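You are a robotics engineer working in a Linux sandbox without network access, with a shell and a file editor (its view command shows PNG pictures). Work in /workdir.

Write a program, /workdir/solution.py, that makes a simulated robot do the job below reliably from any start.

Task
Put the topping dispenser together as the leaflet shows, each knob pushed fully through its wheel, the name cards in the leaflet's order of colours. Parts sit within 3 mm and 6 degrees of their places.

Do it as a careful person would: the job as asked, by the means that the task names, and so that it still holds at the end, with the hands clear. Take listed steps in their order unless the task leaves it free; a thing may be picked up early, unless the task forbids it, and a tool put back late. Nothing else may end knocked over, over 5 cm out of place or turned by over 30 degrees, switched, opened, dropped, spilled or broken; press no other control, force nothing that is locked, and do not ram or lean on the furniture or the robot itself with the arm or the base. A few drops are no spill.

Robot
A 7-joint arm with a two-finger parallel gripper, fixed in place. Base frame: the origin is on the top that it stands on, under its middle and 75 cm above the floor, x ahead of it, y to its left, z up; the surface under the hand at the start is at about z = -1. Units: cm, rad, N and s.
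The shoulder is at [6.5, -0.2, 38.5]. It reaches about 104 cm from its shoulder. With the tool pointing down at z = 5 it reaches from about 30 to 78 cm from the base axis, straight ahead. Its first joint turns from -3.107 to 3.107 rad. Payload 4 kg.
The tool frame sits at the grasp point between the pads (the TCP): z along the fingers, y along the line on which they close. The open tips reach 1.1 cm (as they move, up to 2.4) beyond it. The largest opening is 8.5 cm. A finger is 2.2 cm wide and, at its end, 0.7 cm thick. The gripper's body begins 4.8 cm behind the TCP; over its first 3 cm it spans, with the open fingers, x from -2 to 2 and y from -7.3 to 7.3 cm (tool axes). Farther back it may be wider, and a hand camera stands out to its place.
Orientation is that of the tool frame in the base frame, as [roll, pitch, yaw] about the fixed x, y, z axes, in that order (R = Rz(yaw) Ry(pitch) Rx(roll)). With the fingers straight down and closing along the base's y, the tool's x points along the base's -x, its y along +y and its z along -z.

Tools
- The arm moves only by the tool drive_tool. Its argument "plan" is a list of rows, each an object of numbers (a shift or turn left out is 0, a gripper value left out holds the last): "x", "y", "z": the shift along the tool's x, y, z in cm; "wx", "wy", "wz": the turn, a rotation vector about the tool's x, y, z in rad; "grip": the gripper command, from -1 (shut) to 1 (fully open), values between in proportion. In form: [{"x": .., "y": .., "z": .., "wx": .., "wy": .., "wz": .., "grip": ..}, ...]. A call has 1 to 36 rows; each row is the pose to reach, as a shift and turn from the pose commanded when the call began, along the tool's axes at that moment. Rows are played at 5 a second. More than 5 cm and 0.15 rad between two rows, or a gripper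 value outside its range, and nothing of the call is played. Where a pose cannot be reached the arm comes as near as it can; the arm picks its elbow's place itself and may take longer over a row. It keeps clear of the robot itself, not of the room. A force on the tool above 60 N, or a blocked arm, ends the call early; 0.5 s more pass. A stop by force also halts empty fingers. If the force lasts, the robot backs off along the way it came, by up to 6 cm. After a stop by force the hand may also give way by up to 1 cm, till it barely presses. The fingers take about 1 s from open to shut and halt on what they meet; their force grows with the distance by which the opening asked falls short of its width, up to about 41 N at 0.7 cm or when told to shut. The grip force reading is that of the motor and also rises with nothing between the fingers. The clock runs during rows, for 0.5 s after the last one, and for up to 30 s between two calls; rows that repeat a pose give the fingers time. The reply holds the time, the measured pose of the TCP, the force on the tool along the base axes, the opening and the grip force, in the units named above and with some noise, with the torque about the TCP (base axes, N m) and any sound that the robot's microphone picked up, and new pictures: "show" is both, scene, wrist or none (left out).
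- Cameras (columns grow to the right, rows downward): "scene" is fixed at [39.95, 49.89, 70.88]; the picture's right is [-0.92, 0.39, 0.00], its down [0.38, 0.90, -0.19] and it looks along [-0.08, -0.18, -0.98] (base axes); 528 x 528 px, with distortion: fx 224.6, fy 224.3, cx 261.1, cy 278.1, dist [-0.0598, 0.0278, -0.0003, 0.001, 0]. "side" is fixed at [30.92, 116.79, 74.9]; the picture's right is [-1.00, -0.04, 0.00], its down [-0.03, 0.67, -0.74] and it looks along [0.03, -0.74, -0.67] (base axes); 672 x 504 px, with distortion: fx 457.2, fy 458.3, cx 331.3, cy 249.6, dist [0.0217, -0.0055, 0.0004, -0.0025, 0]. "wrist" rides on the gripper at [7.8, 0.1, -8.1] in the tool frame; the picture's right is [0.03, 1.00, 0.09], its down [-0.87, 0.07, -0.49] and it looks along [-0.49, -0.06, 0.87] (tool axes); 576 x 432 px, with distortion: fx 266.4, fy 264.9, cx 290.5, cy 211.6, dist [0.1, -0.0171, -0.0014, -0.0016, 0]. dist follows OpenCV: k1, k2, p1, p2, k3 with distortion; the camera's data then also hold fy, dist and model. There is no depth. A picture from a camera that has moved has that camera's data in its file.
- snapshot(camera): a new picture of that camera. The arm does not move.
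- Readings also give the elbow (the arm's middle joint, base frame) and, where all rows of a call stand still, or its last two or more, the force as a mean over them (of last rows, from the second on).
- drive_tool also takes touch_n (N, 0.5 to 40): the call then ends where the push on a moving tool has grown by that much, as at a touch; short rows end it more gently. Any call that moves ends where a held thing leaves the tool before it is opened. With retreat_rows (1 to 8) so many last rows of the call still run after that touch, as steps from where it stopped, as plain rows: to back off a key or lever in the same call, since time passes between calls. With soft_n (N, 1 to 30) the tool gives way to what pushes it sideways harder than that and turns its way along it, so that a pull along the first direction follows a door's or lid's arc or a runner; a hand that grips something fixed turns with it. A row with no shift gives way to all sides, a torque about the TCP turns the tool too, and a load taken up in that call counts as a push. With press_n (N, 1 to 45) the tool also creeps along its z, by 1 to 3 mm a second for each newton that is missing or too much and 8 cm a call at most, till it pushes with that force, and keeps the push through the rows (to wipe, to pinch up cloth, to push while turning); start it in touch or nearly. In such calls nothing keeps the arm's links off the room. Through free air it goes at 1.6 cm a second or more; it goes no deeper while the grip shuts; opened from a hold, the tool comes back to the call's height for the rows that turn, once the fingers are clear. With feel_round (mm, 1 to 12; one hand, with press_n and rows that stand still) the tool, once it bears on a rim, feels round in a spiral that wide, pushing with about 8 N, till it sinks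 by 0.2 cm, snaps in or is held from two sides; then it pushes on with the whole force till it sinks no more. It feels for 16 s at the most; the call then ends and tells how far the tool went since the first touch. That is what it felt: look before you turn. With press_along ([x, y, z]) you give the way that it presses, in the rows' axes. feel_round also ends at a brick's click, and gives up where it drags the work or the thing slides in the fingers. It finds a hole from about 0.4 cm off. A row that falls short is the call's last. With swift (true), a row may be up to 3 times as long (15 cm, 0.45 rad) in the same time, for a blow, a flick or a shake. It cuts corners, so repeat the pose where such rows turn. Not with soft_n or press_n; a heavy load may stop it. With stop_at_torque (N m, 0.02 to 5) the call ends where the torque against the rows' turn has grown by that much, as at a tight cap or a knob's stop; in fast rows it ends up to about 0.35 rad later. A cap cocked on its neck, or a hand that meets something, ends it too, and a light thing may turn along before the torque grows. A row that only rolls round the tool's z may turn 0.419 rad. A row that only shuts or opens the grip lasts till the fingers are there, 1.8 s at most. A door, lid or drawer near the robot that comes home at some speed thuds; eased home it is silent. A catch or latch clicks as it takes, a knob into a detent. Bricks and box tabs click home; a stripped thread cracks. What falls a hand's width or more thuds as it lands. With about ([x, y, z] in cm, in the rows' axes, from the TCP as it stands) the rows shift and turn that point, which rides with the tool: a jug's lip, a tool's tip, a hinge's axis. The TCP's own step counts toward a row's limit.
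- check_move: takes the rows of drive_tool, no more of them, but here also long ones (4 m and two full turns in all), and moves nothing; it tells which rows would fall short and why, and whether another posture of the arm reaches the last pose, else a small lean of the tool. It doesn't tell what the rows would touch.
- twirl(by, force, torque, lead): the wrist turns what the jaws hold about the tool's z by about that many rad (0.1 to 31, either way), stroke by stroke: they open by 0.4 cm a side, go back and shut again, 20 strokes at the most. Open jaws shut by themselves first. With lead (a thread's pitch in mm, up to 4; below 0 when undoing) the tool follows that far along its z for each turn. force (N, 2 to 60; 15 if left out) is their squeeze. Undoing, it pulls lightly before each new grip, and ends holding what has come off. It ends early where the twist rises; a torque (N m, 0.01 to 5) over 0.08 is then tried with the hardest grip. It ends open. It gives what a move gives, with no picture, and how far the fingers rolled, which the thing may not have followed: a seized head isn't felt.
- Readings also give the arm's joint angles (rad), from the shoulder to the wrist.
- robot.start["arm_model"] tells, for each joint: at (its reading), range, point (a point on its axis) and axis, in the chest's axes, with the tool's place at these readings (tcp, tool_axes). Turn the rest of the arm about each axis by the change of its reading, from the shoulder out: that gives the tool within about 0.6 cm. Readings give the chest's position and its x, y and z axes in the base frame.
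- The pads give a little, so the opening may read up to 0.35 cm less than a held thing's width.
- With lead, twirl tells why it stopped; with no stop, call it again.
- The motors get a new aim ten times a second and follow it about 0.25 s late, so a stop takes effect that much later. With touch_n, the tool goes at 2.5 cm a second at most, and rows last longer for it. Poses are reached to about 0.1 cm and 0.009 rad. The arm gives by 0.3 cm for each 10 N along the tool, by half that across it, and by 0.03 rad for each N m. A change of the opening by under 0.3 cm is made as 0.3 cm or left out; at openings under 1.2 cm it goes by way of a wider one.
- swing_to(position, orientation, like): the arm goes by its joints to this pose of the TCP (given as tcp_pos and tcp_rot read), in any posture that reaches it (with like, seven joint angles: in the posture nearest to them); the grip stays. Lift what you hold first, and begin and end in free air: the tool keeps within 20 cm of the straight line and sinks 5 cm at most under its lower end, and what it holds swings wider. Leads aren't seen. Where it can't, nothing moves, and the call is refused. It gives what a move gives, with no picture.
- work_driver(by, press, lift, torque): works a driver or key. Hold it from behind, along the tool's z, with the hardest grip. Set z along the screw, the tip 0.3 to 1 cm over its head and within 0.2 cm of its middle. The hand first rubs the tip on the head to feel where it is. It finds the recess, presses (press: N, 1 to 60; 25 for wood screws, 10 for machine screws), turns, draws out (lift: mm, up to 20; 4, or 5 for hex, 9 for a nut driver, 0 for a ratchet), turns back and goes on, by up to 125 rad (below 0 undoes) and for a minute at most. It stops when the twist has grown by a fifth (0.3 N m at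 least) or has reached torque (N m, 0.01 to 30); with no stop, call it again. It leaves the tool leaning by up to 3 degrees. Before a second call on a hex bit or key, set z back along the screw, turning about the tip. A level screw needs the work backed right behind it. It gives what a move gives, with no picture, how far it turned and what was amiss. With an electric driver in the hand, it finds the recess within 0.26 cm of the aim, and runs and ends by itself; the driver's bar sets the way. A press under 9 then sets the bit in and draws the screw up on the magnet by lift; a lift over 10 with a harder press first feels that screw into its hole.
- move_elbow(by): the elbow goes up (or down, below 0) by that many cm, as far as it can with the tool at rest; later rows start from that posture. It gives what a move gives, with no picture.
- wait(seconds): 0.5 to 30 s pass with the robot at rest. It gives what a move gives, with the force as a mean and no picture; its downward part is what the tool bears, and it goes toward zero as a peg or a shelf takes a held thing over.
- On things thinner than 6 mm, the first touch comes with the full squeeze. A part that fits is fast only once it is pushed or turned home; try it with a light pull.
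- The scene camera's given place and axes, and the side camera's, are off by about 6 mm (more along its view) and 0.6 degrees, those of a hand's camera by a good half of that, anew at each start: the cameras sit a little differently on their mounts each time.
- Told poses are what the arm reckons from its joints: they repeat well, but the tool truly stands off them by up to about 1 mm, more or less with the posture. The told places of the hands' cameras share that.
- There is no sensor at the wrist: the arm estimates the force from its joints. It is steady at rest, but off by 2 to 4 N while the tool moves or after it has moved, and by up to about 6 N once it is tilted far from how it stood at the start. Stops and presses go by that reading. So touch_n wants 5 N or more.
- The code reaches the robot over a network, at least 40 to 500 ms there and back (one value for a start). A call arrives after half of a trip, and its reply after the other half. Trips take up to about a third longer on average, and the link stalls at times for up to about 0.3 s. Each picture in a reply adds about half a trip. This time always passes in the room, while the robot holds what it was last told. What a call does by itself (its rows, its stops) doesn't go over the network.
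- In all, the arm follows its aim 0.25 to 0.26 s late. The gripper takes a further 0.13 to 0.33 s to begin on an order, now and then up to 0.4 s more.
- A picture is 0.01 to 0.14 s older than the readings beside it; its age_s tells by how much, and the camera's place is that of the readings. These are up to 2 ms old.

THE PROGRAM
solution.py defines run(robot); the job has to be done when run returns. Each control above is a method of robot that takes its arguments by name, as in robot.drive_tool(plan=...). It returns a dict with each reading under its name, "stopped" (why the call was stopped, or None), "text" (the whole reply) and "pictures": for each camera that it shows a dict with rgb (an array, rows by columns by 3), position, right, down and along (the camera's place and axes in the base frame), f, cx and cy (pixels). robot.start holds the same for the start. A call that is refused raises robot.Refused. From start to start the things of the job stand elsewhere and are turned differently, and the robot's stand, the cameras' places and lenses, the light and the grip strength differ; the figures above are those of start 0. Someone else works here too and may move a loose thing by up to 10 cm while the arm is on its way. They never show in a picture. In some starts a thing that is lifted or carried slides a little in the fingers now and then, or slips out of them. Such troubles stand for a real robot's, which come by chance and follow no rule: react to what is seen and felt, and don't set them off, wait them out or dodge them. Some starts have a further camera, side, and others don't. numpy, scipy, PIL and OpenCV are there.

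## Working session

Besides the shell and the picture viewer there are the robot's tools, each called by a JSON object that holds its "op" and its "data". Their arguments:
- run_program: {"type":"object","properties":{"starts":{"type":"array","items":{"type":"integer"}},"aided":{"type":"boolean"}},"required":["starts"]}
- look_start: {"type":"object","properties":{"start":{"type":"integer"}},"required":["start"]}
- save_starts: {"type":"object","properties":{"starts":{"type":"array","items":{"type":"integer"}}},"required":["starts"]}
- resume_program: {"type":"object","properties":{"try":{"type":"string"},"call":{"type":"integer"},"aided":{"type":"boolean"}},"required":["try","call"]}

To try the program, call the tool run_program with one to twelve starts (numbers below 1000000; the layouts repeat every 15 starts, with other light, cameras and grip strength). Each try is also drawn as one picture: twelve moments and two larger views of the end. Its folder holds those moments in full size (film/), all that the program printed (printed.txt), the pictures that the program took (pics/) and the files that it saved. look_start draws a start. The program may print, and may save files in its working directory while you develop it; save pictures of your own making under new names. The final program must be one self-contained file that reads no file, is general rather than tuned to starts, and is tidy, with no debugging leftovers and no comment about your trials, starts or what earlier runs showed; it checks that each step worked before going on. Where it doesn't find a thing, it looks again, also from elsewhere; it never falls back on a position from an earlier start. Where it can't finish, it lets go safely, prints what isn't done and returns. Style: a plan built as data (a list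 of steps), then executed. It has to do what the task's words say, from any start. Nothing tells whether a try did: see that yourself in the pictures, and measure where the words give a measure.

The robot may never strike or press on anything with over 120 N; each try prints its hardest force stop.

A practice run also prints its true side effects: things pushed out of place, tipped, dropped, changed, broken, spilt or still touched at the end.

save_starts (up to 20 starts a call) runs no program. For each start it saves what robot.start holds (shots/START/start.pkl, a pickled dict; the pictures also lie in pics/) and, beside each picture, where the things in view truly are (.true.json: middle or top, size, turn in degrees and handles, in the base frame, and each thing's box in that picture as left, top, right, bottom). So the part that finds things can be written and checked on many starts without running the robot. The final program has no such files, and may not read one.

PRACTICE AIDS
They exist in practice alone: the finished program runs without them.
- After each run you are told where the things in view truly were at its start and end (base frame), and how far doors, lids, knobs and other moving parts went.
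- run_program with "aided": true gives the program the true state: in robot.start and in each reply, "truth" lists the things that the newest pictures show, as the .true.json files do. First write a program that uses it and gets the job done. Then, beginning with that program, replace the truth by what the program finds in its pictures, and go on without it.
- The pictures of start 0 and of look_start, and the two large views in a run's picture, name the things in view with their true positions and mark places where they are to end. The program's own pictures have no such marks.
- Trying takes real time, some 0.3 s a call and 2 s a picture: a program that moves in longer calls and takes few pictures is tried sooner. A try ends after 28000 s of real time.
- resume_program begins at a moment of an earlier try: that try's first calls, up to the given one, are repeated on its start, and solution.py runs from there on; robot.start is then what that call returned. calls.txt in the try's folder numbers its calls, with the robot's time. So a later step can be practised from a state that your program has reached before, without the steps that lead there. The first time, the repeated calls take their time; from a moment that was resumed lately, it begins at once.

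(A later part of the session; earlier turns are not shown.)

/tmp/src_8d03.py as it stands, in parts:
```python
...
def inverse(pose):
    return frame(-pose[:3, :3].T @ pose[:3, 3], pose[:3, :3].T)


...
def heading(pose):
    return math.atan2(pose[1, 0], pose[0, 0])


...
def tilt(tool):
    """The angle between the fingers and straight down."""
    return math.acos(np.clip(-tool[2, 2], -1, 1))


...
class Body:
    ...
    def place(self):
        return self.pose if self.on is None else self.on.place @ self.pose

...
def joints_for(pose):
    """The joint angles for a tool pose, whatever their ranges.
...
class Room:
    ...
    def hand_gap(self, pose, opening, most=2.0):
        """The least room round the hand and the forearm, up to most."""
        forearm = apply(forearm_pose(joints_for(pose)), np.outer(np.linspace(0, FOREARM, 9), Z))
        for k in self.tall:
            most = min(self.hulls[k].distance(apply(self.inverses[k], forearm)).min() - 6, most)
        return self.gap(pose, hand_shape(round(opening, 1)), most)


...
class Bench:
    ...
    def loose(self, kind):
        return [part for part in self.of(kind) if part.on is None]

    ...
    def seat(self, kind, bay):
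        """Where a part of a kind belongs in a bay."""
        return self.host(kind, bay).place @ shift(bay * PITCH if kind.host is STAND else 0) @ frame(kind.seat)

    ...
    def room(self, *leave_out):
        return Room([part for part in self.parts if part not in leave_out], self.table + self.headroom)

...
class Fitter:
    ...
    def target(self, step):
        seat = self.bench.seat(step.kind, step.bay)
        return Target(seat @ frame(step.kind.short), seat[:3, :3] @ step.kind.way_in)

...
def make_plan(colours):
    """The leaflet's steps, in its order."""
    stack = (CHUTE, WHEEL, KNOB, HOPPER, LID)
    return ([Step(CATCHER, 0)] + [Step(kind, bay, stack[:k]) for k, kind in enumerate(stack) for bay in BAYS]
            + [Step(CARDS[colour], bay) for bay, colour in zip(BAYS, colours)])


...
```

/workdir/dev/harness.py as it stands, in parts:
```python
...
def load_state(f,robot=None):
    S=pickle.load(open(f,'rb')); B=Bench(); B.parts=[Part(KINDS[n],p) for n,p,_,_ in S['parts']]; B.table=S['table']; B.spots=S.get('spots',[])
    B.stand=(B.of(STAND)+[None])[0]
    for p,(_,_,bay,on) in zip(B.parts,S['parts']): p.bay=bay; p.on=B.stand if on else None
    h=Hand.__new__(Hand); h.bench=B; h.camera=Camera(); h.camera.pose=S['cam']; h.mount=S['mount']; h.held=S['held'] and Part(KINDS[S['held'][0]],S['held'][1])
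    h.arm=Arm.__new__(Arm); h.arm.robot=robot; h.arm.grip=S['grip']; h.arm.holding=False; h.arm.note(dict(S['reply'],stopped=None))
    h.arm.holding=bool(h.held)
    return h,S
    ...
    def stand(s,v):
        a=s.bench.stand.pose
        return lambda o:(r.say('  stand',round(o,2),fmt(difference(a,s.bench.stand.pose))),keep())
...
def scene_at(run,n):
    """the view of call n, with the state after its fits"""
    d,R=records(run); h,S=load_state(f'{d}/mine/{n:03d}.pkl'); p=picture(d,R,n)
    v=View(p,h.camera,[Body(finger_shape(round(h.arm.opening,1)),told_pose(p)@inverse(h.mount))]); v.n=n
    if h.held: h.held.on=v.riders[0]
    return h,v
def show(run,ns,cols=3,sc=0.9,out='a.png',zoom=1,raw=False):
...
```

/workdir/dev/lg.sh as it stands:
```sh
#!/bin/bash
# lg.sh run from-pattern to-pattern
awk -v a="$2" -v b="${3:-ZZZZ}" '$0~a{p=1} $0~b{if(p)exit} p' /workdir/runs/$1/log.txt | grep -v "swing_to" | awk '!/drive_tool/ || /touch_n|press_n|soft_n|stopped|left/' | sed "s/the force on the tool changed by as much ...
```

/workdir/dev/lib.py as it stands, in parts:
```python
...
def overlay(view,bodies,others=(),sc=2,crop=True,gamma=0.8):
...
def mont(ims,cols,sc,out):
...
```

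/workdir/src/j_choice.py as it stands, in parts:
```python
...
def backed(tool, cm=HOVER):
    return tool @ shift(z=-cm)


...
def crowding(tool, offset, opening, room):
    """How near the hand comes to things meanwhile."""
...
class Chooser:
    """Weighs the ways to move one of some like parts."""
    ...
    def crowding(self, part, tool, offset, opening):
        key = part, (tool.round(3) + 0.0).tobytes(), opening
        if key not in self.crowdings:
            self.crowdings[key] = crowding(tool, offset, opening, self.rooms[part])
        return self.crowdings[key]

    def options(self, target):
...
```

{"op": "run_program", "data": {"starts": [32,33,34,35,36,37]}}

```text
start 32: the program ran to its end; ended at 1860 s after 1083 calls; force stops 0; side effects: none; picture: runs/031_start32/film.png
truly, at the start (base frame, cm): topping dispenser stand middle [36.2, 12.7, 4.3], turned 46.0 degrees; crumb catcher middle [56.3, 0.2, 0.8], turned 55.0 degrees; granola name card middle [66.5, 37.0, 2.1], turned -127.0 degrees; wheel chute middle [83.8, 28.5, 3.3], turned 58.0 degrees; portion wheel middle [54.6, 39.5, 2.1], turned 27.0 degrees; dispenser knob middle [64.1, 21.9, 2.2], turned 57.0 degrees; topping hopper middle [33.7, -33.9, 5.7], turned 60.0 degrees; hopper lid middle [44.6, -23.7, 1.6], turned 33.0 degrees; raisins name card middle [61.9, 30.9, 2.1], turned 53.0 degrees; wheel chute middle [75.3, 14.3, 3.3], turned 13.0 degrees; portion wheel middle [81.6, 22.1, 2.1], turned 58.0 degrees; dispenser knob middle [67.2, 26.0, 2.2], turned 51.0 degrees; topping hopper middle [23.5, -29.6, 5.7], turned 47.0 degrees; hopper lid middle [34.5, -16.7, 1.6], turned 55.0 degrees; almonds name card middle [57.3, 24.8, 2.1], turned 53.0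 degrees; wheel chute middle [62.5, 45.6, 3.3], turned 89.0 degrees
truly, at the end (base frame, cm): topping dispenser stand middle [36.2, 12.7, 4.3], turned 46.0 degrees; crumb catcher middle [37.0, 11.9, 1.4], turned 46.0 degrees; granola name card middle [32.7, 1.6, 8.3], turned 46.0 degrees; wheel chute middle [42.5, 21.3, 10.3], turned -133.0 degrees; portion wheel middle [28.0, 6.0, 12.1], turned 46.0 degrees; dispenser knob middle [64.1, 21.9, 2.2], turned 57.0 degrees; topping hopper middle [42.6, 21.3, 18.7], turned 47.0 degrees; hopper lid middle [42.7, 21.3, 25.3], turned 47.0 degrees; raisins name card middle [39.8, 9.2, 8.3], turned 46.0 degrees; wheel chute middle [28.0, 6.0, 10.3], turned 46.0 degrees; portion wheel middle [42.6, 21.3, 12.1], turned 47.0 degrees; dispenser knob middle [67.2, 26.0, 2.2], turned 51.0 degrees; topping hopper middle [28.0, 6.1, 18.7], turned 47.0 degrees; hopper lid middle [28.1, 6.2, 25.3], turned 47.0 degrees; almonds name card middle [47.1, 16.8, 8.3], turned 46.0 degrees; wheel chute middle [35.2, 13.6, 10.3], turned 48.0 degrees
[83] chute (left): it isn't where it was
[193] wheel (middle): it doesn't sit in its place
[210] wheel (middle): the fingers didn't close on it
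[352] wheel (middle): it didn't go in
[503] wheel (middle): it didn't go in
[597] wheel (middle): it didn't go in
[691] wheel (middle): it didn't go in
[785] wheel (middle): it didn't go in
[879] wheel (middle): it didn't go in
Not done: wheel (middle): it didn't go in.
[906] wheel (right): it slipped out of the fingers
Not done: hopper (middle): an earlier part is missing.
Not done: lid (middle): an earlier part is missing.

start 33: the program ran to its end; ended at 982 s after 444 calls; force stops 0; side effects: none; picture: runs/031_start33/film.png
truly, at the start (base frame, cm): topping dispenser stand middle [28.1, 13.4, 4.3], turned 88.0 degrees; crumb catcher middle [49.3, 15.3, 0.8], turned 98.0 degrees; granola name card middle [31.6, 46.4, 2.1], turned -88.0 degrees; wheel chute middle [26.1, 38.5, 3.3], turned 99.0 degrees; portion wheel middle [51.5, 39.2, 2.0], turned 81.0 degrees; dispenser knob middle [39.4, 46.2, 2.2], turned 101.0 degrees; topping hopper middle [53.3, -22.7, 5.7], turned 75.0 degrees; hopper lid middle [49.5, -7.4, 1.6], turned 76.0 degrees; raisins name card middle [31.0, 61.6, 2.1], turned -88.0 degrees; wheel chute middle [20.8, 49.4, 3.3], turned 65.0 degrees; portion wheel middle [19.3, 62.3, 2.0], turned 96.0 degrees; dispenser knob middle [37.5, 52.0, 2.2], turned 87.0 degrees; topping hopper middle [35.5, -21.6, 5.7], turned 96.0 degrees; hopper lid middle [37.2, -10.5, 1.6], turned 90.0 degrees; almonds name card middle [31.3, 54.0, 2.1], turned -88.0 degrees; wheel chute middle [51.5, 46.5, 3.3], turned 73.0 degrees
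truly, at the end (base frame, cm): topping dispenser stand middle [28.1, 13.4, 4.3], turned 88.0 degrees; crumb catcher middle [29.2, 13.4, 1.4], turned 88.0 degrees; granola name card middle [32.9, 2.8, 8.3], turned -92.0 degrees; wheel chute middle [26.4, 3.0, 10.3], turned 88.0 degrees; portion wheel middle [26.3, 3.0, 12.1], turned 88.0 degrees; dispenser knob middle [39.4, 46.2, 2.2], turned 101.0 degrees; topping hopper middle [26.7, 13.5, 18.7], turned 88.0 degrees; hopper lid middle [26.8, 13.6, 25.3], turned 88.0 degrees; raisins name card middle [33.2, 13.3, 8.3], turned 88.0 degrees; wheel chute middle [26.8, 13.5, 10.3], turned 88.0 degrees; portion wheel middle [26.9, 13.6, 12.0], turned 88.0 degrees; dispenser knob middle [37.5, 52.0, 2.2], turned 87.0 degrees; topping hopper middle [26.3, 3.0, 18.7], turned 88.0 degrees; hopper lid middle [26.3, 3.1, 25.3], turned 88.0 degrees; almonds name card middle [33.5, 23.7, 8.3], turned -92.0 degrees; wheel chute middle [27.1, 24.0, 10.3], turned 88.0 degrees
[51] crumb catcher (middle): the fingers didn't close on it

start 34: the program ran to its end; ended at 932 s after 445 calls; force stops 0; side effects: none; picture: runs/031_start34/film.png
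truly, at the start (base frame, cm): topping dispenser stand middle [26.3, 23.4, 3.9], turned 89.0 degrees; crumb catcher middle [47.1, 16.3, 0.4], turned 82.0 degrees; granola name card middle [33.6, 58.0, 1.7], turned 88.0 degrees; wheel chute middle [25.2, 45.9, 2.9], turned 72.0 degrees; portion wheel middle [51.7, 46.0, 1.7], turned 84.0 degrees; dispenser knob middle [39.8, 51.4, 1.9], turned 61.0 degrees; topping hopper middle [48.6, -21.2, 5.4], turned 93.0 degrees; hopper lid middle [50.5, -7.2, 1.3], turned 76.0 degrees; raisins name card middle [33.9, 65.6, 1.7], turned 88.0 degrees; wheel chute middle [56.2, 52.7, 2.9], turned 78.0 degrees; portion wheel middle [20.9, 56.6, 1.7], turned 68.0 degrees; dispenser knob middle [39.7, 56.6, 1.9], turned 85.0 degrees; topping hopper middle [38.0, -16.6, 5.4], turned 79.0 degrees; hopper lid middle [38.6, -4.2, 1.3], turned 75.0 degrees; almonds name card middle [33.4, 50.4, 1.7], turned -92.0 degrees; wheel chute middle [26.9, 66.5, 2.9], turned 83.0 degrees
truly, at the end (base frame, cm): topping dispenser stand middle [26.3, 23.4, 3.9], turned 89.0 degrees; crumb catcher middle [27.5, 23.3, 1.0], turned 89.0 degrees; granola name card middle [31.2, 12.8, 7.9], turned 89.0 degrees; wheel chute middle [25.0, 23.5, 9.9], turned 89.0 degrees; portion wheel middle [24.7, 12.9, 11.7], turned 89.0 degrees; dispenser knob middle [39.7, 51.4, 1.9], turned 61.0 degrees; topping hopper middle [24.7, 13.0, 18.3], turned 89.0 degrees; hopper lid middle [24.7, 13.0, 24.9], turned 89.0 degrees; raisins name card middle [31.4, 23.3, 7.9], turned -91.0 degrees; wheel chute middle [25.2, 34.0, 9.9], turned 89.0 degrees; portion wheel middle [25.0, 23.4, 11.7], turned 89.0 degrees; dispenser knob middle [39.7, 56.6, 1.9], turned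 85.0 degrees; topping hopper middle [25.0, 23.5, 18.3], turned 89.0 degrees; hopper lid middle [25.0, 23.5, 24.9], turned 89.0 degrees; almonds name card middle [31.6, 33.8, 7.9], turned -91.0 degrees; wheel chute middle [24.8, 13.0, 9.9], turned 89.0 degrees
[201] wheel (right): it doesn't sit in its place
[212] wheel (right): it isn't where it was
[226] wheel (right): it isn't where it was
Not done: wheel (right): it isn't where it was.
Not done: hopper (right): an earlier part is missing.
Not done: lid (right): an earlier part is missing.

start 35: the program ran to its end; ended at 1129 s after 516 calls; force stops 0; side effects: none; picture: runs/031_start35/film.png
truly, at the start (base frame, cm): topping dispenser stand middle [30.9, -1.0, 3.6], turned 49.0 degrees; crumb catcher middle [47.5, -15.8, 0.1], turned 27.0 degrees; granola name card middle [55.0, 13.4, 1.4], turned -133.0 degrees; wheel chute middle [46.6, 15.7, 2.6], turned 61.0 degrees; portion wheel middle [51.3, 22.8, 1.3], turned 40.0 degrees; dispenser knob middle [60.1, 9.8, 1.5], turned 59.0 degrees; topping hopper middle [19.3, -46.3, 5.0], turned 45.0 degrees; hopper lid middle [29.6, -36.3, 0.9], turned 40.0 degrees; raisins name card middle [60.2, 18.9, 1.4], turned -133.0 degrees; wheel chute middle [63.6, -2.4, 2.6], turned 13.0 degrees; portion wheel middle [72.5, -1.1, 1.3], turned 23.0 degrees; dispenser knob middle [65.1, 14.3, 1.5], turned 47.0 degrees; topping hopper middle [10.6, -36.7, 5.0], turned 62.0 degrees; hopper lid middle [23.2, -26.2, 0.9], turned 35.0 degrees; almonds name card middle [65.5, 24.4, 1.4], turned -133.0 degrees; wheel chute middle [81.3, 8.0, 2.6], turned 48.0 degrees
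truly, at the end (base frame, cm): topping dispenser stand middle [30.9, -1.0, 3.6], turned 49.0 degrees; crumb catcher middle [31.8, -1.8, 0.7], turned 49.0 degrees; granola name card middle [27.7, -12.2, 7.6], turned -131.0 degrees; wheel chute middle [36.9, 7.7, 9.6], turned 49.0 degrees; portion wheel middle [23.0, -8.0, 11.3], turned 49.0 degrees; dispenser knob middle [60.1, 9.8, 1.5], turned 59.0 degrees; topping hopper middle [23.1, -8.0, 18.0], turned 49.0 degrees; hopper lid middle [23.1, -8.0, 24.6], turned 49.0 degrees; raisins name card middle [34.7, -4.4, 7.6], turned -131.0 degrees; wheel chute middle [23.0, -8.0, 9.6], turned 49.0 degrees; portion wheel middle [37.0, 7.8, 11.3], turned 49.0 degrees; dispenser knob middle [65.1, 14.3, 1.5], turned 47.0 degrees; topping hopper middle [30.0, -0.2, 18.0], turned 48.0 degrees; hopper lid middle [30.0, -0.2, 24.6], turned 48.0 degrees; almonds name card middle [41.7, 3.5, 7.6], turned -131.0 degrees; wheel chute middle [29.9, -0.2, 9.6], turned -132.0 degrees
[240] chute (right): it wasn't found

start 36: the program ran to its end; ended at 1077 s after 496 calls; force stops 0; side effects: none; picture: runs/031_start36/film.png
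truly, at the start (base frame, cm): topping dispenser stand middle [38.2, 5.9, 4.2], turned 72.0 degrees; crumb catcher middle [50.8, -8.2, 0.7], turned 54.0 degrees; granola name card middle [62.2, 36.3, 2.0], turned -115.0 degrees; wheel chute middle [49.8, 27.9, 3.2], turned 45.0 degrees; portion wheel middle [72.3, 12.4, 1.9], turned 99.0 degrees; dispenser knob middle [62.8, 21.0, 2.1], turned 40.0 degrees; topping hopper middle [36.1, -42.0, 5.6], turned 37.0 degrees; hopper lid middle [41.6, -29.1, 1.5], turned 60.0 degrees; raisins name card middle [55.9, 22.5, 2.0], turned -115.0 degrees; wheel chute middle [53.4, 36.3, 3.2], turned 54.0 degrees; portion wheel middle [77.8, 17.3, 1.9], turned 50.0 degrees; dispenser knob middle [65.7, 25.8, 2.1], turned 75.0 degrees; topping hopper middle [21.5, -36.5, 5.6], turned 55.0 degrees; hopper lid middle [27.4, -23.4, 1.5], turned 69.0 degrees; almonds name card middle [59.0, 29.4, 2.0], turned -115.0 degrees; wheel chute middle [58.6, 44.1, 3.2], turned 31.0 degrees
truly, at the end (base frame, cm): topping dispenser stand middle [38.2, 5.9, 4.2], turned 72.0 degrees; crumb catcher middle [39.3, 5.5, 1.3], turned 72.0 degrees; granola name card middle [39.9, -5.7, 8.2], turned 72.0 degrees; wheel chute middle [36.9, 6.3, 10.2], turned 73.0 degrees; portion wheel middle [33.8, -3.6, 11.9], turned 74.0 degrees; dispenser knob middle [62.8, 21.0, 2.1], turned 40.0 degrees; topping hopper middle [36.9, 6.3, 18.6], turned 72.0 degrees; hopper lid middle [36.8, 6.3, 25.2], turned 72.0 degrees; raisins name card middle [43.0, 4.4, 8.2], turned -108.0 degrees; wheel chute middle [33.8, -3.7, 10.2], turned 74.0 degrees; portion wheel middle [36.9, 6.3, 11.9], turned 73.0 degrees; dispenser knob middle [65.7, 25.8, 2.1], turned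 75.0 degrees; topping hopper middle [33.8, -3.6, 18.6], turned 74.0 degrees; hopper lid middle [33.7, -3.5, 25.2], turned 74.0 degrees; almonds name card middle [46.2, 14.4, 8.2], turned -108.0 degrees; wheel chute middle [40.2, 16.3, 10.2], turned 72.0 degrees
[357] lid (right): no grasp brings it there
[365] lid (right): no grasp brings it there
[373] lid (right): no grasp brings it there
[381] lid (right): no grasp brings it there
[389] lid (right): no grasp brings it there
[397] lid (right): no grasp brings it there
[405] lid (right): no grasp brings it there
[415] lid (right): no grasp brings it there
Not done: lid (right): no grasp brings it there.

start 37: the program ran to its end; ended at 1010 s after 520 calls; force stops 0; side effects: none; picture: runs/031_start37/film.png
truly, at the start (base frame, cm): topping dispenser stand middle [32.8, 15.6, 3.5], turned 81.0 degrees; crumb catcher middle [49.2, 14.8, 0.0], turned 91.0 degrees; granola name card middle [31.9, 54.5, 1.3], turned -84.0 degrees; wheel chute middle [51.6, 49.6, 2.5], turned 91.0 degrees; portion wheel middle [25.1, 59.7, 1.2], turned 93.0 degrees; dispenser knob middle [39.6, 39.0, 1.4], turned 106.0 degrees; topping hopper middle [48.6, -24.5, 4.9], turned 62.0 degrees; hopper lid middle [48.9, -7.0, 0.8], turned 98.0 degrees; raisins name card middle [33.5, 39.3, 1.3], turned -83.0 degrees; wheel chute middle [25.1, 47.9, 2.5], turned 95.0 degrees; portion wheel middle [26.7, 40.4, 1.2], turned 91.0 degrees; dispenser knob middle [39.3, 47.6, 1.4], turned 96.0 degrees; topping hopper middle [35.4, -22.5, 4.9], turned 87.0 degrees; hopper lid middle [36.2, -8.2, 0.8], turned 93.0 degrees; almonds name card middle [32.7, 46.9, 1.3], turned -84.0 degrees; wheel chute middle [51.6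, 40.6, 2.5], turned 79.0 degrees
truly, at the end (base frame, cm): topping dispenser stand middle [32.8, 15.6, 3.5], turned 81.0 degrees; crumb catcher middle [34.0, 15.4, 0.6], turned 81.0 degrees; granola name card middle [36.2, 4.4, 7.5], turned -99.0 degrees; wheel chute middle [31.6, 15.8, 9.5], turned 81.0 degrees; portion wheel middle [31.6, 15.7, 11.2], turned 81.0 degrees; dispenser knob middle [39.6, 39.0, 1.4], turned 106.0 degrees; topping hopper middle [31.6, 15.8, 17.9], turned 81.0 degrees; hopper lid middle [31.5, 15.9, 24.5], turned 81.0 degrees; raisins name card middle [37.9, 14.9, 7.5], turned -99.0 degrees; wheel chute middle [33.1, 26.1, 9.5], turned 81.0 degrees; portion wheel middle [29.8, 5.4, 11.2], turned 81.0 degrees; dispenser knob middle [39.3, 47.6, 1.4], turned 96.0 degrees; topping hopper middle [29.9, 5.5, 17.9], turned 81.0 degrees; hopper lid middle [29.9, 5.5, 24.5], turned 81.0 degrees; almonds name card middle [39.5, 25.2, 7.5], turned -99.0 degrees; wheel chute middle [29.9, 5.4, 9.5], turned 81.0 degrees
[241] hopper (right): the fingers didn't close on it
[439] orange card (left): it didn't go in
```

```bash
cd /workdir; dev/lg.sh 031_start32 "STEP 5" "^.225" | tail -32; dev/lg.sh 031_start34 "STEP 6" "^.227" | tail -32; grep -h "measure wheel" runs/031_*/log.txt | cut -d']' -f2 | sed 's/measure wheel//' | column -c 200
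```

```text
[1038 1797s] held 0.76 0.02 0 0 / 0 -2.1 -0.0
[1041 1803s] stand 0.92 0.04 0.01 0 / 0 0 0.0
[1043 1805s] held 0.49 -0.34 0 0.01 / 0 4.9 -0.0
[1043 1805s] stand 0.81 -0.04 0.01 0.01 / 0 0 -0.0
[1044 1808s] 3 t9 [40.32 8.78 12.17] F [0.0, 0.7, 1.4] w 5.59 17.6 
[1045 1808s] held 0.49 0.15 0 0.49 / 0 -0.1 0.0
[1045 1808s] stand 0.77 0.04 0 0 / 0 0 -0.0
[1046 1811s] 3 t9 [40.27 8.84 12.67] F [-3.5, -0.2, 2.7] w 5.59 17.6 
[1047 1811s] held 0.49 0 0 0 / 0 0.5 0.0
[1047 1811s] stand 0.73 0.01 0.02 0 / 0 0 -0.0
[1047 1811s] insert tilt 13 [40.29 8.92 10.97]
[1049 1815s] 9 t8 [40.28 8.93 11. ] F [-0.2, 0.3, 4.3] w 5.59 17.3 
[1049 1815s] inserted purple card (middle) probes 1 [-0. 0.01 0.03]
[1054 1822s] stand 0.79 -0.05 -0.02 0 / 0 0.0 -0.0
[1054 1822s] measure purple card (middle) 0.9 -0.03 0.03 0 / 0 -0.2 -0.0
[1054 1822s] STEP 18 teal card (right) 10:39:52
[1054 1822s] take teal card [57.3 24.9 0.3] tilt 19 w 5.6
[1057 1828s] settle teal card 0.88 -0.06 0.05 0 / 0.1 0 -0.3
[1058 1831s] 3 t9 [57.59 24.7 4.14] F [-0.3, 0.2, 1.7] w 6.32 0 
[1061 1834s] held 0.79 -0.05 0.01 0 / 0 -0.6 -0.1
[1064 1840s] stand 0.86 0.05 -0.06 0 / 0 0 0.1
[1066 1843s] held 0.76 0 0 0 / 0 0.3 -0.0
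[1066 1843s] stand 0.76 -0.05 0.07 0 / 0 0 -0.1
[1067 1845s] 3 t9 [47.48 16.53 12.16] F [-0.3, -0.6, 3.5] w 5.59 17.5 
[1068 1845s] held 0.64 0.01 0 0 / 0 -0.9 -0.0
[1068 1845s] stand 0.79 0.05 0.06 0 / 0 0 -0.1
[1068 1845s] insert tilt 19 [47.45 16.57 10.48]
[1070 1849s] 8 t8 [47.41 16.64 10.53] F [-2.1, 3.2, 4.7] w 5.59 17.4 
[1070 1849s] inserted teal card (right) probes 1 [0.02 0.08 0.05]
[1075 1858s] stand 0.7 -0.03 -0.04 0 / 0 0 0.1
[1075 1858s] measure teal card (right) 0.94 0.04 0 0.01 / 0.1 -0.1 0.0
[1075 1858s] FINISH
[192 416s] 20 t8 [25.09 34.02 15.48] F [-1.4, -1.3, 0.9] w 2.52 25.2 
[192 416s] inserted wheel (right) probes 1 [0.05 0.01 0.09]
[197 427s] stand 0.87 -0.01 -0.04 0 / 0 0.0 -0.0
[197 427s] host 0.92 0.02 0 0 / 0 0 0.3
[197 427s] measure wheel (right) 0.45 -0.26 -0.12 1.10 / -2.8 5.0 0.0
[199 433s] stand 0.87 0 0 0 / 0 0 0.0
[199 433s] host 0.92 0 0 0 / 0 0.0 -0.0
[199 433s] measure wheel (right) 0.43 -0.24 0.09 0.57 / 0.9 -1.6 -0.3
[201 437s] stand 0.87 -0.01 0 0 / 0 0 0.0
[201 437s] host 0.92 0.01 0 -0.01 / 0 0.0 -0.0
[201 437s] measure wheel (right) 0.4 -0.21 0.13 0.48 / -0.7 -1.1 0.5
[201 437s] TROUBLE in advance it doesn't sit in its place
[201 437s] look_again [33.7 35.3 22. ]
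[209 452s] settle teal card 0.64 0.01 -0.01 0.03 / 0.1 -0.1 -0.1
[209 452s] settle knob 0.9 0.02 -0.01 0.06 / -1.0 0.3 0.3
[209 452s] settle knob 0.89 0.01 -0.01 0.11 / -0.9 0 0.3
[209 452s] settle stand 0.87 0.01 0 0.01 / -0.1 -0.1 -0.0
[209 452s] take wheel [25.1 33.8 12.2] tilt 2 w 2.45
[212 456s] settle wheel 0.42 0.38 -0.36 0.63 / 0.8 -0.8 -0.4
[212 456s] TROUBLE in grip it isn't where it was
[212 456s] look_again [25. 33.5 22.9]
[220 468s] settle orange card 0.9 0 -0.02 0.04 / -0.1 0 -0.5
[220 468s] settle teal card 0.61 -0.25 0.23 -0.01 / 0.2 -0.3 -0.7
[220 468s] settle knob 0.91 0.09 -0.03 -0.06 / -0.1 -1.3 -0.4
[220 468s] settle knob 0.89 0.02 0.03 0 / 0.2 -0.5 -0.2
[220 468s] settle stand 0.82 0.03 0 0 / -0.1 -0.1 0.0
[220 468s] search wheel [] cpu 87
[220 468s] search wheel [([27.0, -33.0, 2.0], [0.54, 0.55])] cpu 96
[220 468s] take wheel [ 27. -32.7 2. ] tilt 15 w 2.45
[226 491s] settle wheel 0 0 0 0 / 0 0.0 0.0
[226 491s] TROUBLE in grip it isn't where it was
[226 491s] look_again [ 24.5 -34.1 12.3]bash: column: command not found
```

```bash
cd /workdir && grep -h "measure wheel" runs/031_*/log.txt | sed 's/  *measure wheel//; s/ [0-9]*s\]//' | paste - - ; cd dev; python -c "
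from harness import *
ims=[]
for r,n in (('031_start34',195),('031_start34',197),('031_start34',199),('031_start34',201),('031_start32',187),('031_start32',189),('031_start32',191),('031_start32',193)):
  try:
    h,v=scene_at(r,n); B=h.bench; p=[p for p in B.of(WHEEL) if p.on][-1]; p.pose=inverse(B.stand.pose)@B.seat(WHEEL,p.bay)
    im=overlay(v,[p],B.parts,sc=4); ims.append(cv2.resize(im,(400,400)))
  except Exception as e: print(r,n,e)
mont(ims,4,1,'a.png')
"
```

```text
[170 (left) 0.57 -0.07 -0.01 -0.01 / 0.0 -0.7 0.3	[189 (middle) 0.39 -0.22 -0.38 0.89 / 3.2 5.4 1.2
[191 (middle) 0.36 0.24 0.03 0.05 / -0.0 -0.3 -0.4	[193 (middle) 0.36 -0.23 -0.01 0.95 / -2.1 10.7 -0.1
[933 (right) 0.53 -0.09 0.03 -0.02 / -0.0 0.5 0.1	[172 (left) 0.6 0.07 0.04 -0.00 / -0.0 0.2 -0.2
[193 (middle) 0.6 0.11 -0.03 -0.01 / 0.0 0.8 -0.4	[213 (right) 0.48 -0.21 -0.09 1.12 / -0.0 6.5 -0.3
[215 (right) 0.45 -0.19 -0.09 0.62 / 2.3 1.2 0.0	[217 (right) 0.47 -0.18 -0.03 0.00 / 0.3 -3.2 0.4
[155 (left) 0.67 -0.15 -0.13 0.22 / -1.0 -5.9 -0.3	[157 (left) 0.6 -0.17 0.04 -0.01 / 0.1 -3.2 -0.1
[177 (middle) 0.61 -0.14 -0.15 0.20 / -1.5 -5.9 -0.5	[197 (right) 0.45 -0.26 -0.12 1.10 / -2.8 5.0 0.0
[199 (right) 0.43 -0.24 0.09 0.57 / 0.9 -1.6 -0.3	[201 (right) 0.4 -0.21 0.13 0.48 / -0.7 -1.1 0.5
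[290 (left) 0.75 -0.10 -0.00 -0.01 / -0.2 -1.1 0.1	[309 (middle) 0.7 -0.13 0.23 0.19 / 0.6 -8.8 0.6
[328 (right) 0.78 0.12 -0.00 0.03 / 0.1 4.3 -0.2	[178 (left) 0.66 -0.09 -0.01 -0.02 / -0.1 -0.6 0.1
[197 (middle) 0.77 0.13 0.02 -0.00 / -0.1 1.5 0.1	[217 (right) 0.62 -0.14 -0.10 0.19 / -1.5 -5.0 -0.2
[159 (left) 0.71 -0.05 -0.07 0.15 / -0.9 -5.2 0.1	[179 (middle) 0.64 -0.12 -0.16 0.18 / -1.0 -6.2 0.1
[198 (right) 0.74 0.11 0.02 0.01 / 0.3 6.4 -0.3	
```

View /workdir/v/a.png

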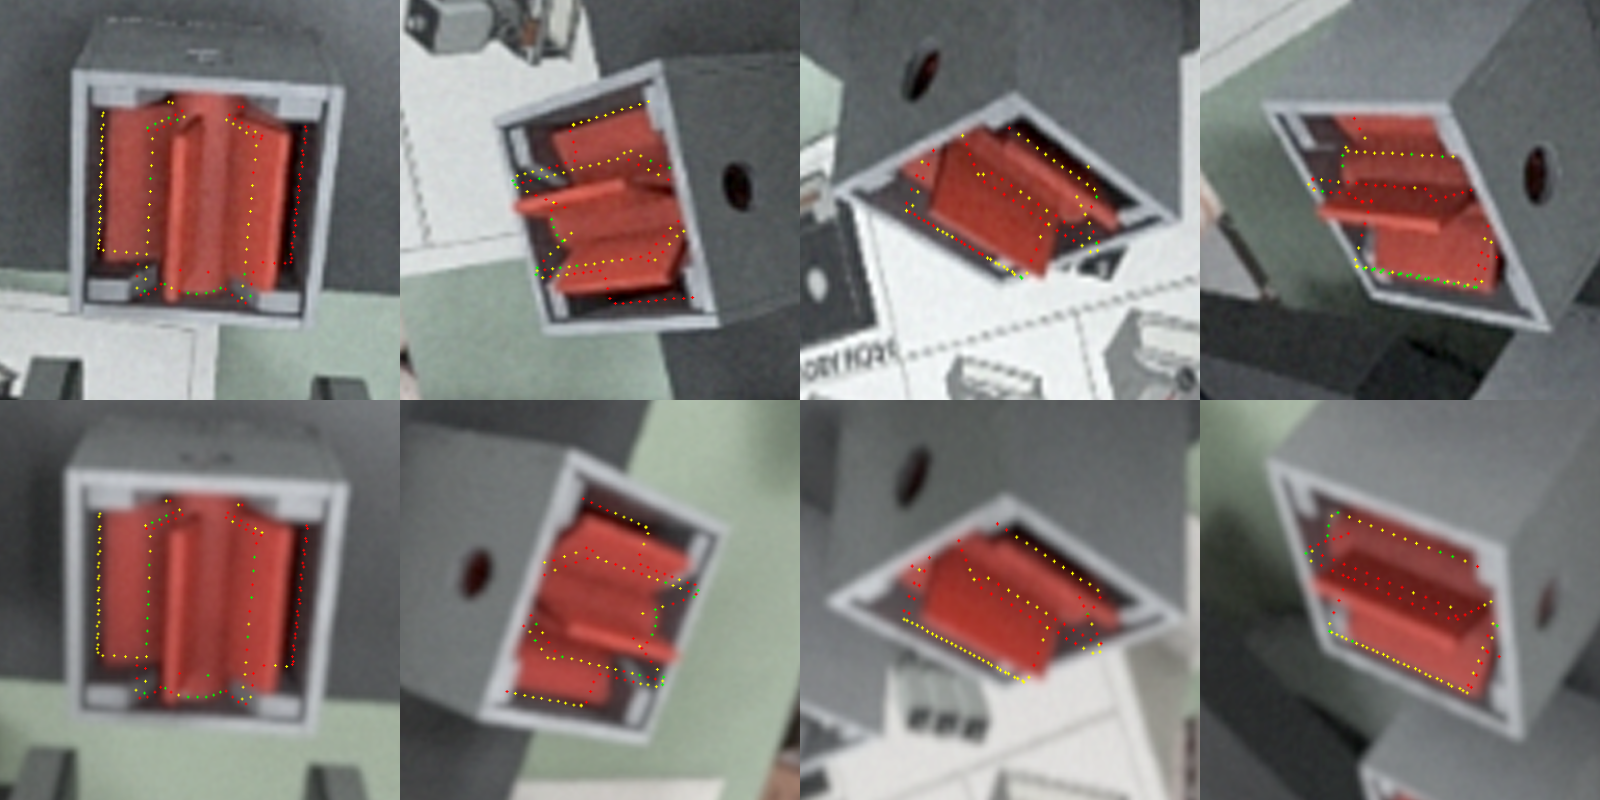

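```bash
cd /workdir && cat > dev/ln.sh <<'E'
#!/bin/bash
# ln.sh run from to  (call numbers)
awk -v a="$2" -v b="$3" '{n=substr($1,2)+0} n>=a && n<=b' /workdir/runs/$1/log.txt | if [ -z "$ALL" ]; then grep -v "swing_to.*[0-9] *$" | awk '!/drive_tool/ || /touch_n|press_n|soft_n|stopped|left/'; else cat; fi | sed "s/{'position.*} //; s/the force on the tool changed by as much.*/TOUCH/; s/drive_tool//; s/{'touch_n': \([0-9]*\)}/t\1/; s/-0\.00/0/g; s/0\.00/0/g; s/-0\.0 /0 /g; s/ 0\.0 / 0 /g; s/ [0-9]*s\]//; s/  */ /g" | cut -c1-${W:-150}
E
chmod +x dev/ln.sh; echo 32; dev/ln.sh 031_start32 78 100; ALL=1 W=250 dev/ln.sh 031_start32 898 908; dev/ln.sh 031_start32 909 925; echo 33; ALL=1 dev/ln.sh 031_start33 46 51;  dev/ln.sh 031_start33 52 70; echo 37; ALL=1 dev/ln.sh 031_start37 236 241; dev/ln.sh 031_start37 242 262
```

```text
32
[78 stand 0.8 0.02 0.08 0.01 / 0 0 -0.1
[78 measure crumb catcher (middle) 0.74 -0.02 -0.13 -0.02 / 2.1 0.3 0.1
[78 STEP 1 chute (left) 10:13:33
[78 take chute [75.3 14.4 -0.1] tilt 15 w 5.6
[83 settle chute 0 0 0 0 / 0 0.0 0.0
[83 TROUBLE in grip it isn't where it was
[83 look_again [75.8 12.5 12. ]
[92 settle chute 0.83 0.02 -0.01 -0.03 / -0.1 -0.1 0.4
[92 settle wheel 0.79 0.02 -0.01 -0.02 / 0 0.0 0.3
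[92 settle teal card 0.7 -0.02 0.06 -0.03 / -0.1 0 0.1
[92 settle knob 0.77 0.03 0.01 0.02 / -0.4 -1.8 -0.2
[92 settle knob 0.78 0 0 0.04 / -0.4 -0.2 0.0
[92 search chute [([71.0, 9.0, 3.0], [0.82, 0.8])] cpu 74
[92 take chute [70.9 8.9 -0.1] tilt 15 w 5.6
[95 settle chute 0.83 0.03 0.03 0 / 0 -0.1 -0.2
[96 3 t9 [70.87 8.8 5.12] F [-0.8, -0.2, 2.3] w 7.24 0 
[99 held 0.72 0.01 0.01 -0.01 / 0 0 -0.1
[898 swing_to 0 [ 57.95 -11.48 17.98] F [-0.1, 0.4, 1.7] w 3.97 0.2 
[899 3 [ 57.93 -11.5 12.56] F [0.2, 1.5, 2.2] w 3.97 0 
[900 settle wheel 0.84 -0.06 0.12 -0.01 / 0.2 0 -0.3
[901 3 t9 [ 57.9 -11.56 5.57] F [-1.9, -1.0, 2.6] w 3.97 0.1 
[902 2 [ 57.89 -11.56 5.57] F [-2.1, -1.2, 3.0] w 2.51 24.2 
[903 5 [ 57.95 -11.61 8.07] F [-1.3, -0.5, 1.9] w 2.51 24.3 
[904 held 0.7 0.04 0 0 / -0.1 -1.1 0.1
[905 2 [ 57.9 -11.59 12.96] F [-0.5, 0.3, -1.2] w 2.51 24.1 
[906 swing_to 0 [54.77 5.1 17.33] F [-1.0, 3.8, 1.0] w 1.49 0.1 the held thing left the tool; the commanded pose is now the measured one
[906 TROUBLE in go it slipped out of the fingers
[906 look_again [54.8 5.1 17.3]
[907 swing_to 0 [49.85 7.07 23.78] F [-1.6, -0.1, 0.8] w 1.49 0.1 
[914 settle lid 0.76 -0.11 0.03 -0.05 / -0.1 0.2 0.5
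[914 settle teal card 0.87 0.01 -0.03 0.02 / -0.1 0 -0.1
[914 settle knob 0.78 0.02 -0.05 0.03 / 1.2 -0.2 0.9
[914 search wheel [([60.0, 9.0, 2.0], [0.76, 0.95])] cpu 188
[914 take wheel [60.2 9.1 2. ] tilt 0 w 2.45
[917 settle wheel 0.79 0.02 0.06 -0.01 / 0 -0.2 0.0
[918 3 t9 [60.14 9.11 5.59] F [-1.4, 0.9, 2.6] w 3.97 0 
[921 held 0.5 0.05 0.02 0 / -0.3 -1.5 0.2
[924 held 0.63 -0.02 0 0 / -0.1 0.1 0.1
[924 stand 0.75 0.04 0.04 0 / 0.1 0 0.0
[924 host 0.89 0 0.02 0 / 0 0.1 0.0
[925 3 t9 [42.54 21.4 19.72] F [-0.8, 0.6, 3.0] w 2.51 24.5 
33
[46 swing_to 0 [54.77 16.03 9.92] F [-1.0, 0.6, -1.0] w 2.36 0 
[47 settle crumb catcher 0.88 -0.23 -0.03 -0.02 / -0.6 -0.3 -0.1
[48 3 t9 [54.71 15.82 2.93] F [0.9, -2.7, 0.1] w 2.36 0 
[49 2 [54.71 15.79 2.93] F [1.0, -2.6, 0.3] w 0 34.4 
[50 2 [54.71 15.78 2.92] F [0.9, -2.7, 0.3] w 2.4 0 
[51 5 [54.69 15.76 10.01] F [1.6, -3.0, -1.3] w 2.4 0 
[51 TROUBLE in grip the fingers didn't close on it
[51 look_again [54.7 15.8 10. ]
[60 settle lid 0.77 -0.06 -0.05 -0.12 / 0 0.2 0.1
[60 settle lid 0.69 0.14 0.09 -0.02 / 0.1 0 -1.0
[60 settle wheel 0.74 0 -0.03 0.09 / -0.1 0.1 0.0
[60 search crumb catcher [([52.0, 21.0, 1.0], [0.75, 0.67])] cpu 72
[60 take crumb catcher [51.9 20.7 -0.2] tilt 0 w 0.3
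[63 settle crumb catcher 0.87 0.09 0.08 0.02 / 0.3 0.1 -0.0
[64 3 t9 [57.12 21.51 2.77] F [1.6, -2.6, -0.4] w 2.4 0.1 
[67 held 0.87 0 0.02 0 / -0.2 -0.2 0.2
[70 stand 0.91 0.03 0.01 0 / 0 0 0.3
37
[236 swing_to 0 [ 34.41 -11.42 20.77] F [0.0, 0.1, -0.1] w 2.59 0.1 
[237 swing_to 0 [ 16.88 -24.14 16.95] F [0.4, 0.6, 0.3] w 2.59 0 
[238 settle hopper 0.72 -0.06 0.03 0.01 / 0 0.3 0.0
[239 3 t9 [ 17.06 -23.46 13.03] F [-1.1, -0.8, 1.8] w 2.59 0 stopped in row 3: TOUCH
[240 2 [ 17.06 -23.46 13.03] F [-1.2, -0.9, 1.2] w 2.59 0.1 
[241 5 [ 16.7 -24.61 19.96] F [0.6, -0.9, -0.1] w 2.59 0 
[241 TROUBLE in grip the fingers didn't close on it
[241 look_again [ 16.7 -24.6 20. ]
[249 settle lid 0.74 -0.08 -0.03 -0.11 / -0.1 -0.4 0.3
[249 search hopper [] cpu 89
[249 search hopper [] cpu 115
```

```bash
cd /workdir && grep -h "search hopper" runs/031_start37/log.txt; dev/ln.sh 031_start37 263 310 | head -12; echo; dev/ln.sh 031_start37 355 460 | grep -v "stand" | head -42; echo 35; grep -h "search" runs/031_start35/log.txt | cut -c1-170; echo 36;  grep -h "search lid" runs/031_start36/log.txt
```

```text
[40 76s]  search hopper [([13.0, -22.0, 5.0], [0.76, 0.72]), ([35.0, -22.0, 5.0], [0.78, 0.65]), ([49.0, -24.0, 5.0], [0.73, 0.6])] cpu 64
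[249 515s]  search hopper [] cpu 89
[249 515s]  search hopper [] cpu 115
[281 594s]  search hopper [([18.0, -28.0, 5.0], [0.64, 0.71])] cpu 169
[281 search hopper [([18.0, -28.0, 5.0], [0.64, 0.71])] cpu 169
[281 take hopper [ 17.9 -27.8 -0.8] tilt 0 w 0.3
[285 settle hopper 0.67 0.06 0.04 0 / 0.2 -0.3 -0.1
[286 3 t9 [ 21.82 -28.83 10.06] F [-1.6, -2.0, 1.2] w 2.59 0 
[289 held 0.8 0.03 0 0 / 0 0.2 -0.0
[293 stand 0.86 -0.04 0.02 0 / 0 0 0.0
[295 held 0.71 -0.01 0 0 / 0 -0.1 0.1
[295 stand 0.75 0.02 -0.06 0 / 0 0 0.2
[295 host 0.9 0 0.01 0 / 0 0 -0.2
[295 insert tilt 0 [37.21 25.64 22.91]
[297 6 t8 [37.24 25.69 23.01] F [0.3, 0.6, 1.7] w 0.29 28.4 
[297 inserted hopper (right) probes 1 [ 0.06 -0.02 0.1 ]

[355 held 0.72 0 0 0 / 0 0 -0.0
[355 host 0.69 0.02 0.01 0 / 0 0.0 0.0
[355 insert tilt 9 [33.37 26.16 26.96]
[357 7 t8 [33.41 26.15 26.94] F [0.5, -0.9, 0.5] w 2.35 26.2 
[357 inserted lid (right) probes 1 [ 0. -0.04 -0.02]
[362 host 0.63 -0.06 -0.13 0 / 0.1 -0.1 -0.3
[362 measure lid (right) 0.76 0.05 0.03 -0.03 / 0.1 -0.1 -0.1
[362 STEP 16 orange card (left) 10:23:13
[362 take orange card [31.8 54.5 -0.4] tilt 20 w 5.6
[365 settle orange card 0.89 0.01 -0.03 0 / -0.1 0 0.3
[366 3 t9 [32.29 54.57 3.53] F [-0.5, -2.7, 0.9] w 6.43 0 
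[369 held 0.8 0.06 0 0 / 0.1 -1.7 -0.1
[374 held 0.76 0.01 0 0 / 0 -0.4 -0.0
[375 3 t9 [36.96 4.47 14.28] F [1.0, -1.1, 0.3] w 5.59 18.6 stopped in row 2: TOUCH
[376 held 0.81 0 0 0 / 0 0.0 -0.0
[377 3 t9 [36.89 4.44 11.89] F [0.7, -1.1, 0.4] w 5.59 18.3 
[378 held 0.68 0 0 0 / 0 0.2 -0.0
[379 3 t9 [36.94 4.44 11.85] F [-0.5, 0.1, 0.9] w 5.59 17.8 
[379 insert tilt 18 [36.59 4.39 9.69]
[381 9 t8 [36.94 4.45 10.95] F [-1.8, 0.7, 0.9] w 5.59 18.0 stopped in row 8: TOUCH
[383 held 0.61 -0.05 -0.01 -0.01 / 0 5.1 0.0
[385 8 t8 [36.91 4.44 9.71] F [-0.4, -1.5, 1.1] w 5.59 18.1 
[387 held 0.75 0.03 0 0 / 0 -3.5 0.0
[389 9 t8 [36.99 4.46 10.93] F [-0.7, -0.8, -0.9] w 5.59 17.9 stopped in row 5: TOUCH
[391 held 0.68 -0.05 -0.01 -0.01 / 0 5.2 0.0
[393 8 t8 [36.95 4.39 9.67] F [1.6, -1.5, 2.4] w 5.59 18.1 
[395 held 0.78 0.02 0.01 0 / 0 -3.2 0.0
[397 9 t8 [36.99 4.5 10.92] F [2.1, 0.8, 1.9] w 5.59 17.9 stopped in row 5: TOUCH
[399 held 0.62 -0.06 -0.01 -0.04 / 0.1 7.6 -0.0
[401 9 t8 [36.84 4.39 10.82] F [0.7, -1.4, 0.7] w 5.59 18.2 stopped in row 5: TOUCH
[403 held 0.57 0.02 -0.01 0 / 0 -1.6 0.0
[405 8 t8 [36.95 4.56 10.84] F [-1.4, -0.5, 0.5] w 5.59 18.1 stopped in row 5: TOUCH
[407 held 0.62 0.02 -0.01 0 / 0 -1.7 0.0
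[409 8 t8 [36.99 4.31 9.67] F [0.1, -0.8, 2.7] w 5.59 17.9 
[411 held 0.71 0.05 0.01 0 / -0.1 -4.0 0.0
[413 9 t8 [37.03 4.54 10.93] F [0.7, -0.1, -0.4] w 5.59 17.5 stopped in row 4: TOUCH
[415 held 0.71 0.02 0.01 0 / -0.1 -1.4 0.0
[417 9 t8 [36.71 4.46 9.71] F [-0.7, -1.7, 4.6] w 5.59 17.6 
[419 held 0.64 -0.09 -0.02 -0.02 / 0.1 8.4 -0.0
[421 9 t8 [37.16 4.39 9.77] F [2.0, -0.5, 2.0] w 5.59 18.2 stopped in row 9: TOUCH
[423 held 0.59 0.02 -0.01 0 / 0 -1.8 -0.0
[425 9 t8 [36.74 4.32 10.85] F [1.1, -1.7, 0.8] w 5.59 17.5 stopped in row 5: TOUCH
35
[2 3s]  search stand [([31.0, -1.0, 3.0], [0.77, 0.61])] cpu 2
[21 37s]  search leaflet [([36.0, 31.0, 12.0], [0.91, 0.65])] cpu 10
[39 84s]  search tray [([64.0, 15.0, -0.0], [0.9, 0.46])] cpu 19
[39 84s]  search crumb catcher [([47.0, -16.0, -0.0], [0.84, 0.71])] cpu 26
[39 84s]  search lid [([6.0, -18.0, 1.0], [0.85, 0.78]), ([30.0, -36.0, 1.0], [0.81, 0.83]), ([23.0, -26.0, 1.0], [0.79, 0.87])] cpu 32
[39 84s]  search chute [([64.0, -2.0, 2.0], [0.86, 0.76]), ([81.0, 8.0, 2.0], [0.84, 0.67])] cpu 42
[39 84s]  search wheel [([51.0, 23.0, 1.0], [0.91, 0.87]), ([72.0, -1.0, 1.0], [0.88, 0.92]), ([61.0, 29.0, 1.0], [0.88, 0.92])] cpu 49
[39 84s]  search hopper [([11.0, -37.0, 5.0], [0.76, 0.61]), ([-5.0, -24.0, 5.0], [0.71, 0.69]), ([19.0, -46.0, 5.0], [0.74, 0.64])] cpu 61
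[70 158s]  search chute [] cpu 72
[102 222s]  search chute [] cpu 82
[106 239s]  search orange card [([55.0, 13.0, 1.0], [0.9, 0.82])] cpu 83
[106 239s]  search purple card [([60.0, 19.0, 1.0], [0.92, 0.7])] cpu 84
[106 239s]  search teal card [([65.0, 24.0, 1.0], [0.85, 0.77])] cpu 84
[106 239s]  search knob [([60.0, 10.0, 1.0], [0.9, 0.71]), ([70.0, 19.0, 1.0], [0.83, 0.75]), ([65.0, 14.0, 1.0], [0.78, 0.79])] cpu 88
[106 239s]  search chute [] cpu 121
[137 312s]  search chute [] cpu 156
[169 398s]  search chute [] cpu 193
[248 602s]  search chute [([47.0, 16.0, 2.0], [0.84, 0.66])] cpu 204
36
[35 74s]  search lid [([27.0, -23.0, 1.0], [0.87, 0.9]), ([42.0, -29.0, 1.0], [0.86, 0.91]), ([16.0, -8.0, 1.0], [0.85, 0.7])] cpu 32
```

```bash
cd /workdir/dev && cat > t35.py <<'E'
from harness import *
h,S=load_state('/workdir/runs/031_start36/mine/step15.pkl'); B=h.bench; F=Fitter(h); st=make_plan(S['colours'])[15]
p,=B.loose(LID); print(p.place[:3,3],heading(p.place)/DEG)
C=Chooser(B,[p]); print(len(C.takes))
for g,_,e in C.takes[:40]:
    t=p.place@g.pose; print(round(tilt(t)/DEG),joints_for(t).round(2),round(e,2),C.crowding(p,t,LIFT*Z,g.opening),round(B.room(p).hand_gap(t,g.opening),2))
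print(len(list(C.options(F.target(st)))))
best=sorted([(max(abs(joints_for(p.place@g.pose)[5])-1.97,joints_for(p.place@g.pose)[3]-2.49,abs(joints_for(p.place@g.pose)[4])-1.5),k) for k,g in enumerate(LID.grasps)])[:12]
for m,k in best: t=p.place@LID.grasps[k].pose; print(round(m,2),round(tilt(t)/DEG),joints_for(t).round(2),joints_for(backed(t)).round(2))
E
python t35.py; python -c "
from harness import *
show('031_start37',[374,376,378,387],cols=2,sc=1.2,raw=True)
"
```

```text
[16.146 -7.648 -0.29 ] 46.52676337300269
20
40 [-1.79  1.17 -0.29  2.4  -0.16  0.23 -0.31] 3.03 inf -4.04
40 [-1.51  1.12 -0.15  2.33 -0.34  0.37 -0.05] 2.61 inf -3.21
40 [-1.26  1.09 -0.06  2.27 -0.34  0.47  0.03] 2.52 inf -2.85
40 [-1.06  1.08 -0.01  2.22 -0.28  0.54  0.05] 2.47 inf -2.09
40 [-0.88  1.08  0.    2.19 -0.17  0.57  0.04] 2.46 inf -1.15
30 [-1.32  1.04 -0.22  2.43 -0.    0.17 -0.38] 1.77 inf -2.88
30 [-1.11  1.02 -0.14  2.39 -0.08  0.25 -0.19] 1.51 inf -2.45
30 [-0.91  1.01 -0.07  2.36 -0.08  0.3  -0.08] 1.33 inf -1.55
30 [-0.73  1.   -0.02  2.35 -0.03  0.32 -0.02] 1.23 inf -0.63
30 [-0.55  1.    0.03  2.35  0.03  0.32  0.03] 1.23 inf 0.36
30 [-0.36  1.01  0.08  2.37  0.08  0.29  0.1 ] 1.34 inf -1.05
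30 [-0.15  1.02  0.15  2.4   0.07  0.23  0.23] 1.53 inf -4.07
30 [ 0.05  1.04  0.22  2.44 -0.    0.15  0.4 ] 1.8 inf -4.18
40 [-0.72  1.08  0.    2.18 -0.05  0.59  0.01] 2.45 inf -0.07
40 [-0.56  1.08  0.    2.18  0.06  0.59 -0.01] 2.44 inf 0.6
40 [-0.39  1.08 -0.    2.2   0.18  0.57 -0.03] 2.44 inf -2.46
40 [-0.21  1.08  0.02  2.23  0.29  0.53 -0.04] 2.45 inf -3.73
40 [ 0.    1.09  0.08  2.28  0.34  0.46 -0.01] 2.5 inf -4.82
40 [0.25 1.12 0.18 2.34 0.32 0.35 0.09] 2.63 inf -4.42
40 [0.55 1.18 0.31 2.42 0.06 0.2  0.42] 3.08 inf -3.4
58
-0.31 40 [-0.72  1.08  0.    2.18 -0.05  0.59 -3.13] [-0.72  0.93 -0.    2.07 -0.03  0.84  3.14]
-0.31 40 [-0.72  1.08  0.    2.18 -0.05  0.59  0.01] [-0.72  0.93 -0.    2.07 -0.03  0.84 -0.  ]
-0.31 40 [-0.56  1.08  0.    2.18  0.06  0.59  3.13] [-0.55  0.93 -0.    2.07  0.04  0.84 -3.13]
-0.31 40 [-0.56  1.08  0.    2.18  0.06  0.59 -0.01] [-0.55  0.93 -0.    2.07  0.04  0.84  0.01]
-0.3 40 [-0.88  1.08  0.    2.19 -0.17  0.57  0.04] [-0.9   0.93  0.    2.09 -0.11  0.82 -0.02]
-0.3 40 [-0.88  1.08  0.    2.19 -0.17  0.57 -3.11] [-0.9   0.93  0.    2.09 -0.11  0.82  3.12]
-0.29 40 [-0.39  1.08 -0.    2.2   0.18  0.57  3.11] [-0.37  0.93  0.    2.1   0.12  0.82 -3.11]
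-0.29 40 [-0.39  1.08 -0.    2.2   0.18  0.57 -0.03] [-0.37  0.93  0.    2.1   0.12  0.82  0.03]
-0.27 40 [-1.06  1.08 -0.01  2.22 -0.28  0.54  0.05] [-1.07  0.93  0.    2.13 -0.19  0.79 -0.03]
-0.27 40 [-1.06  1.08 -0.01  2.22 -0.28  0.54 -3.09] [-1.07  0.93  0.    2.13 -0.19  0.79  3.12]
-0.26 40 [-0.21  1.08  0.02  2.23  0.29  0.53  3.1 ] [-0.2   0.92  0.    2.13  0.2   0.78 -3.11]
-0.26 40 [-0.21  1.08  0.02  2.23  0.29  0.53 -0.04] [-0.2   0.92  0.    2.13  0.2   0.78  0.03]
```

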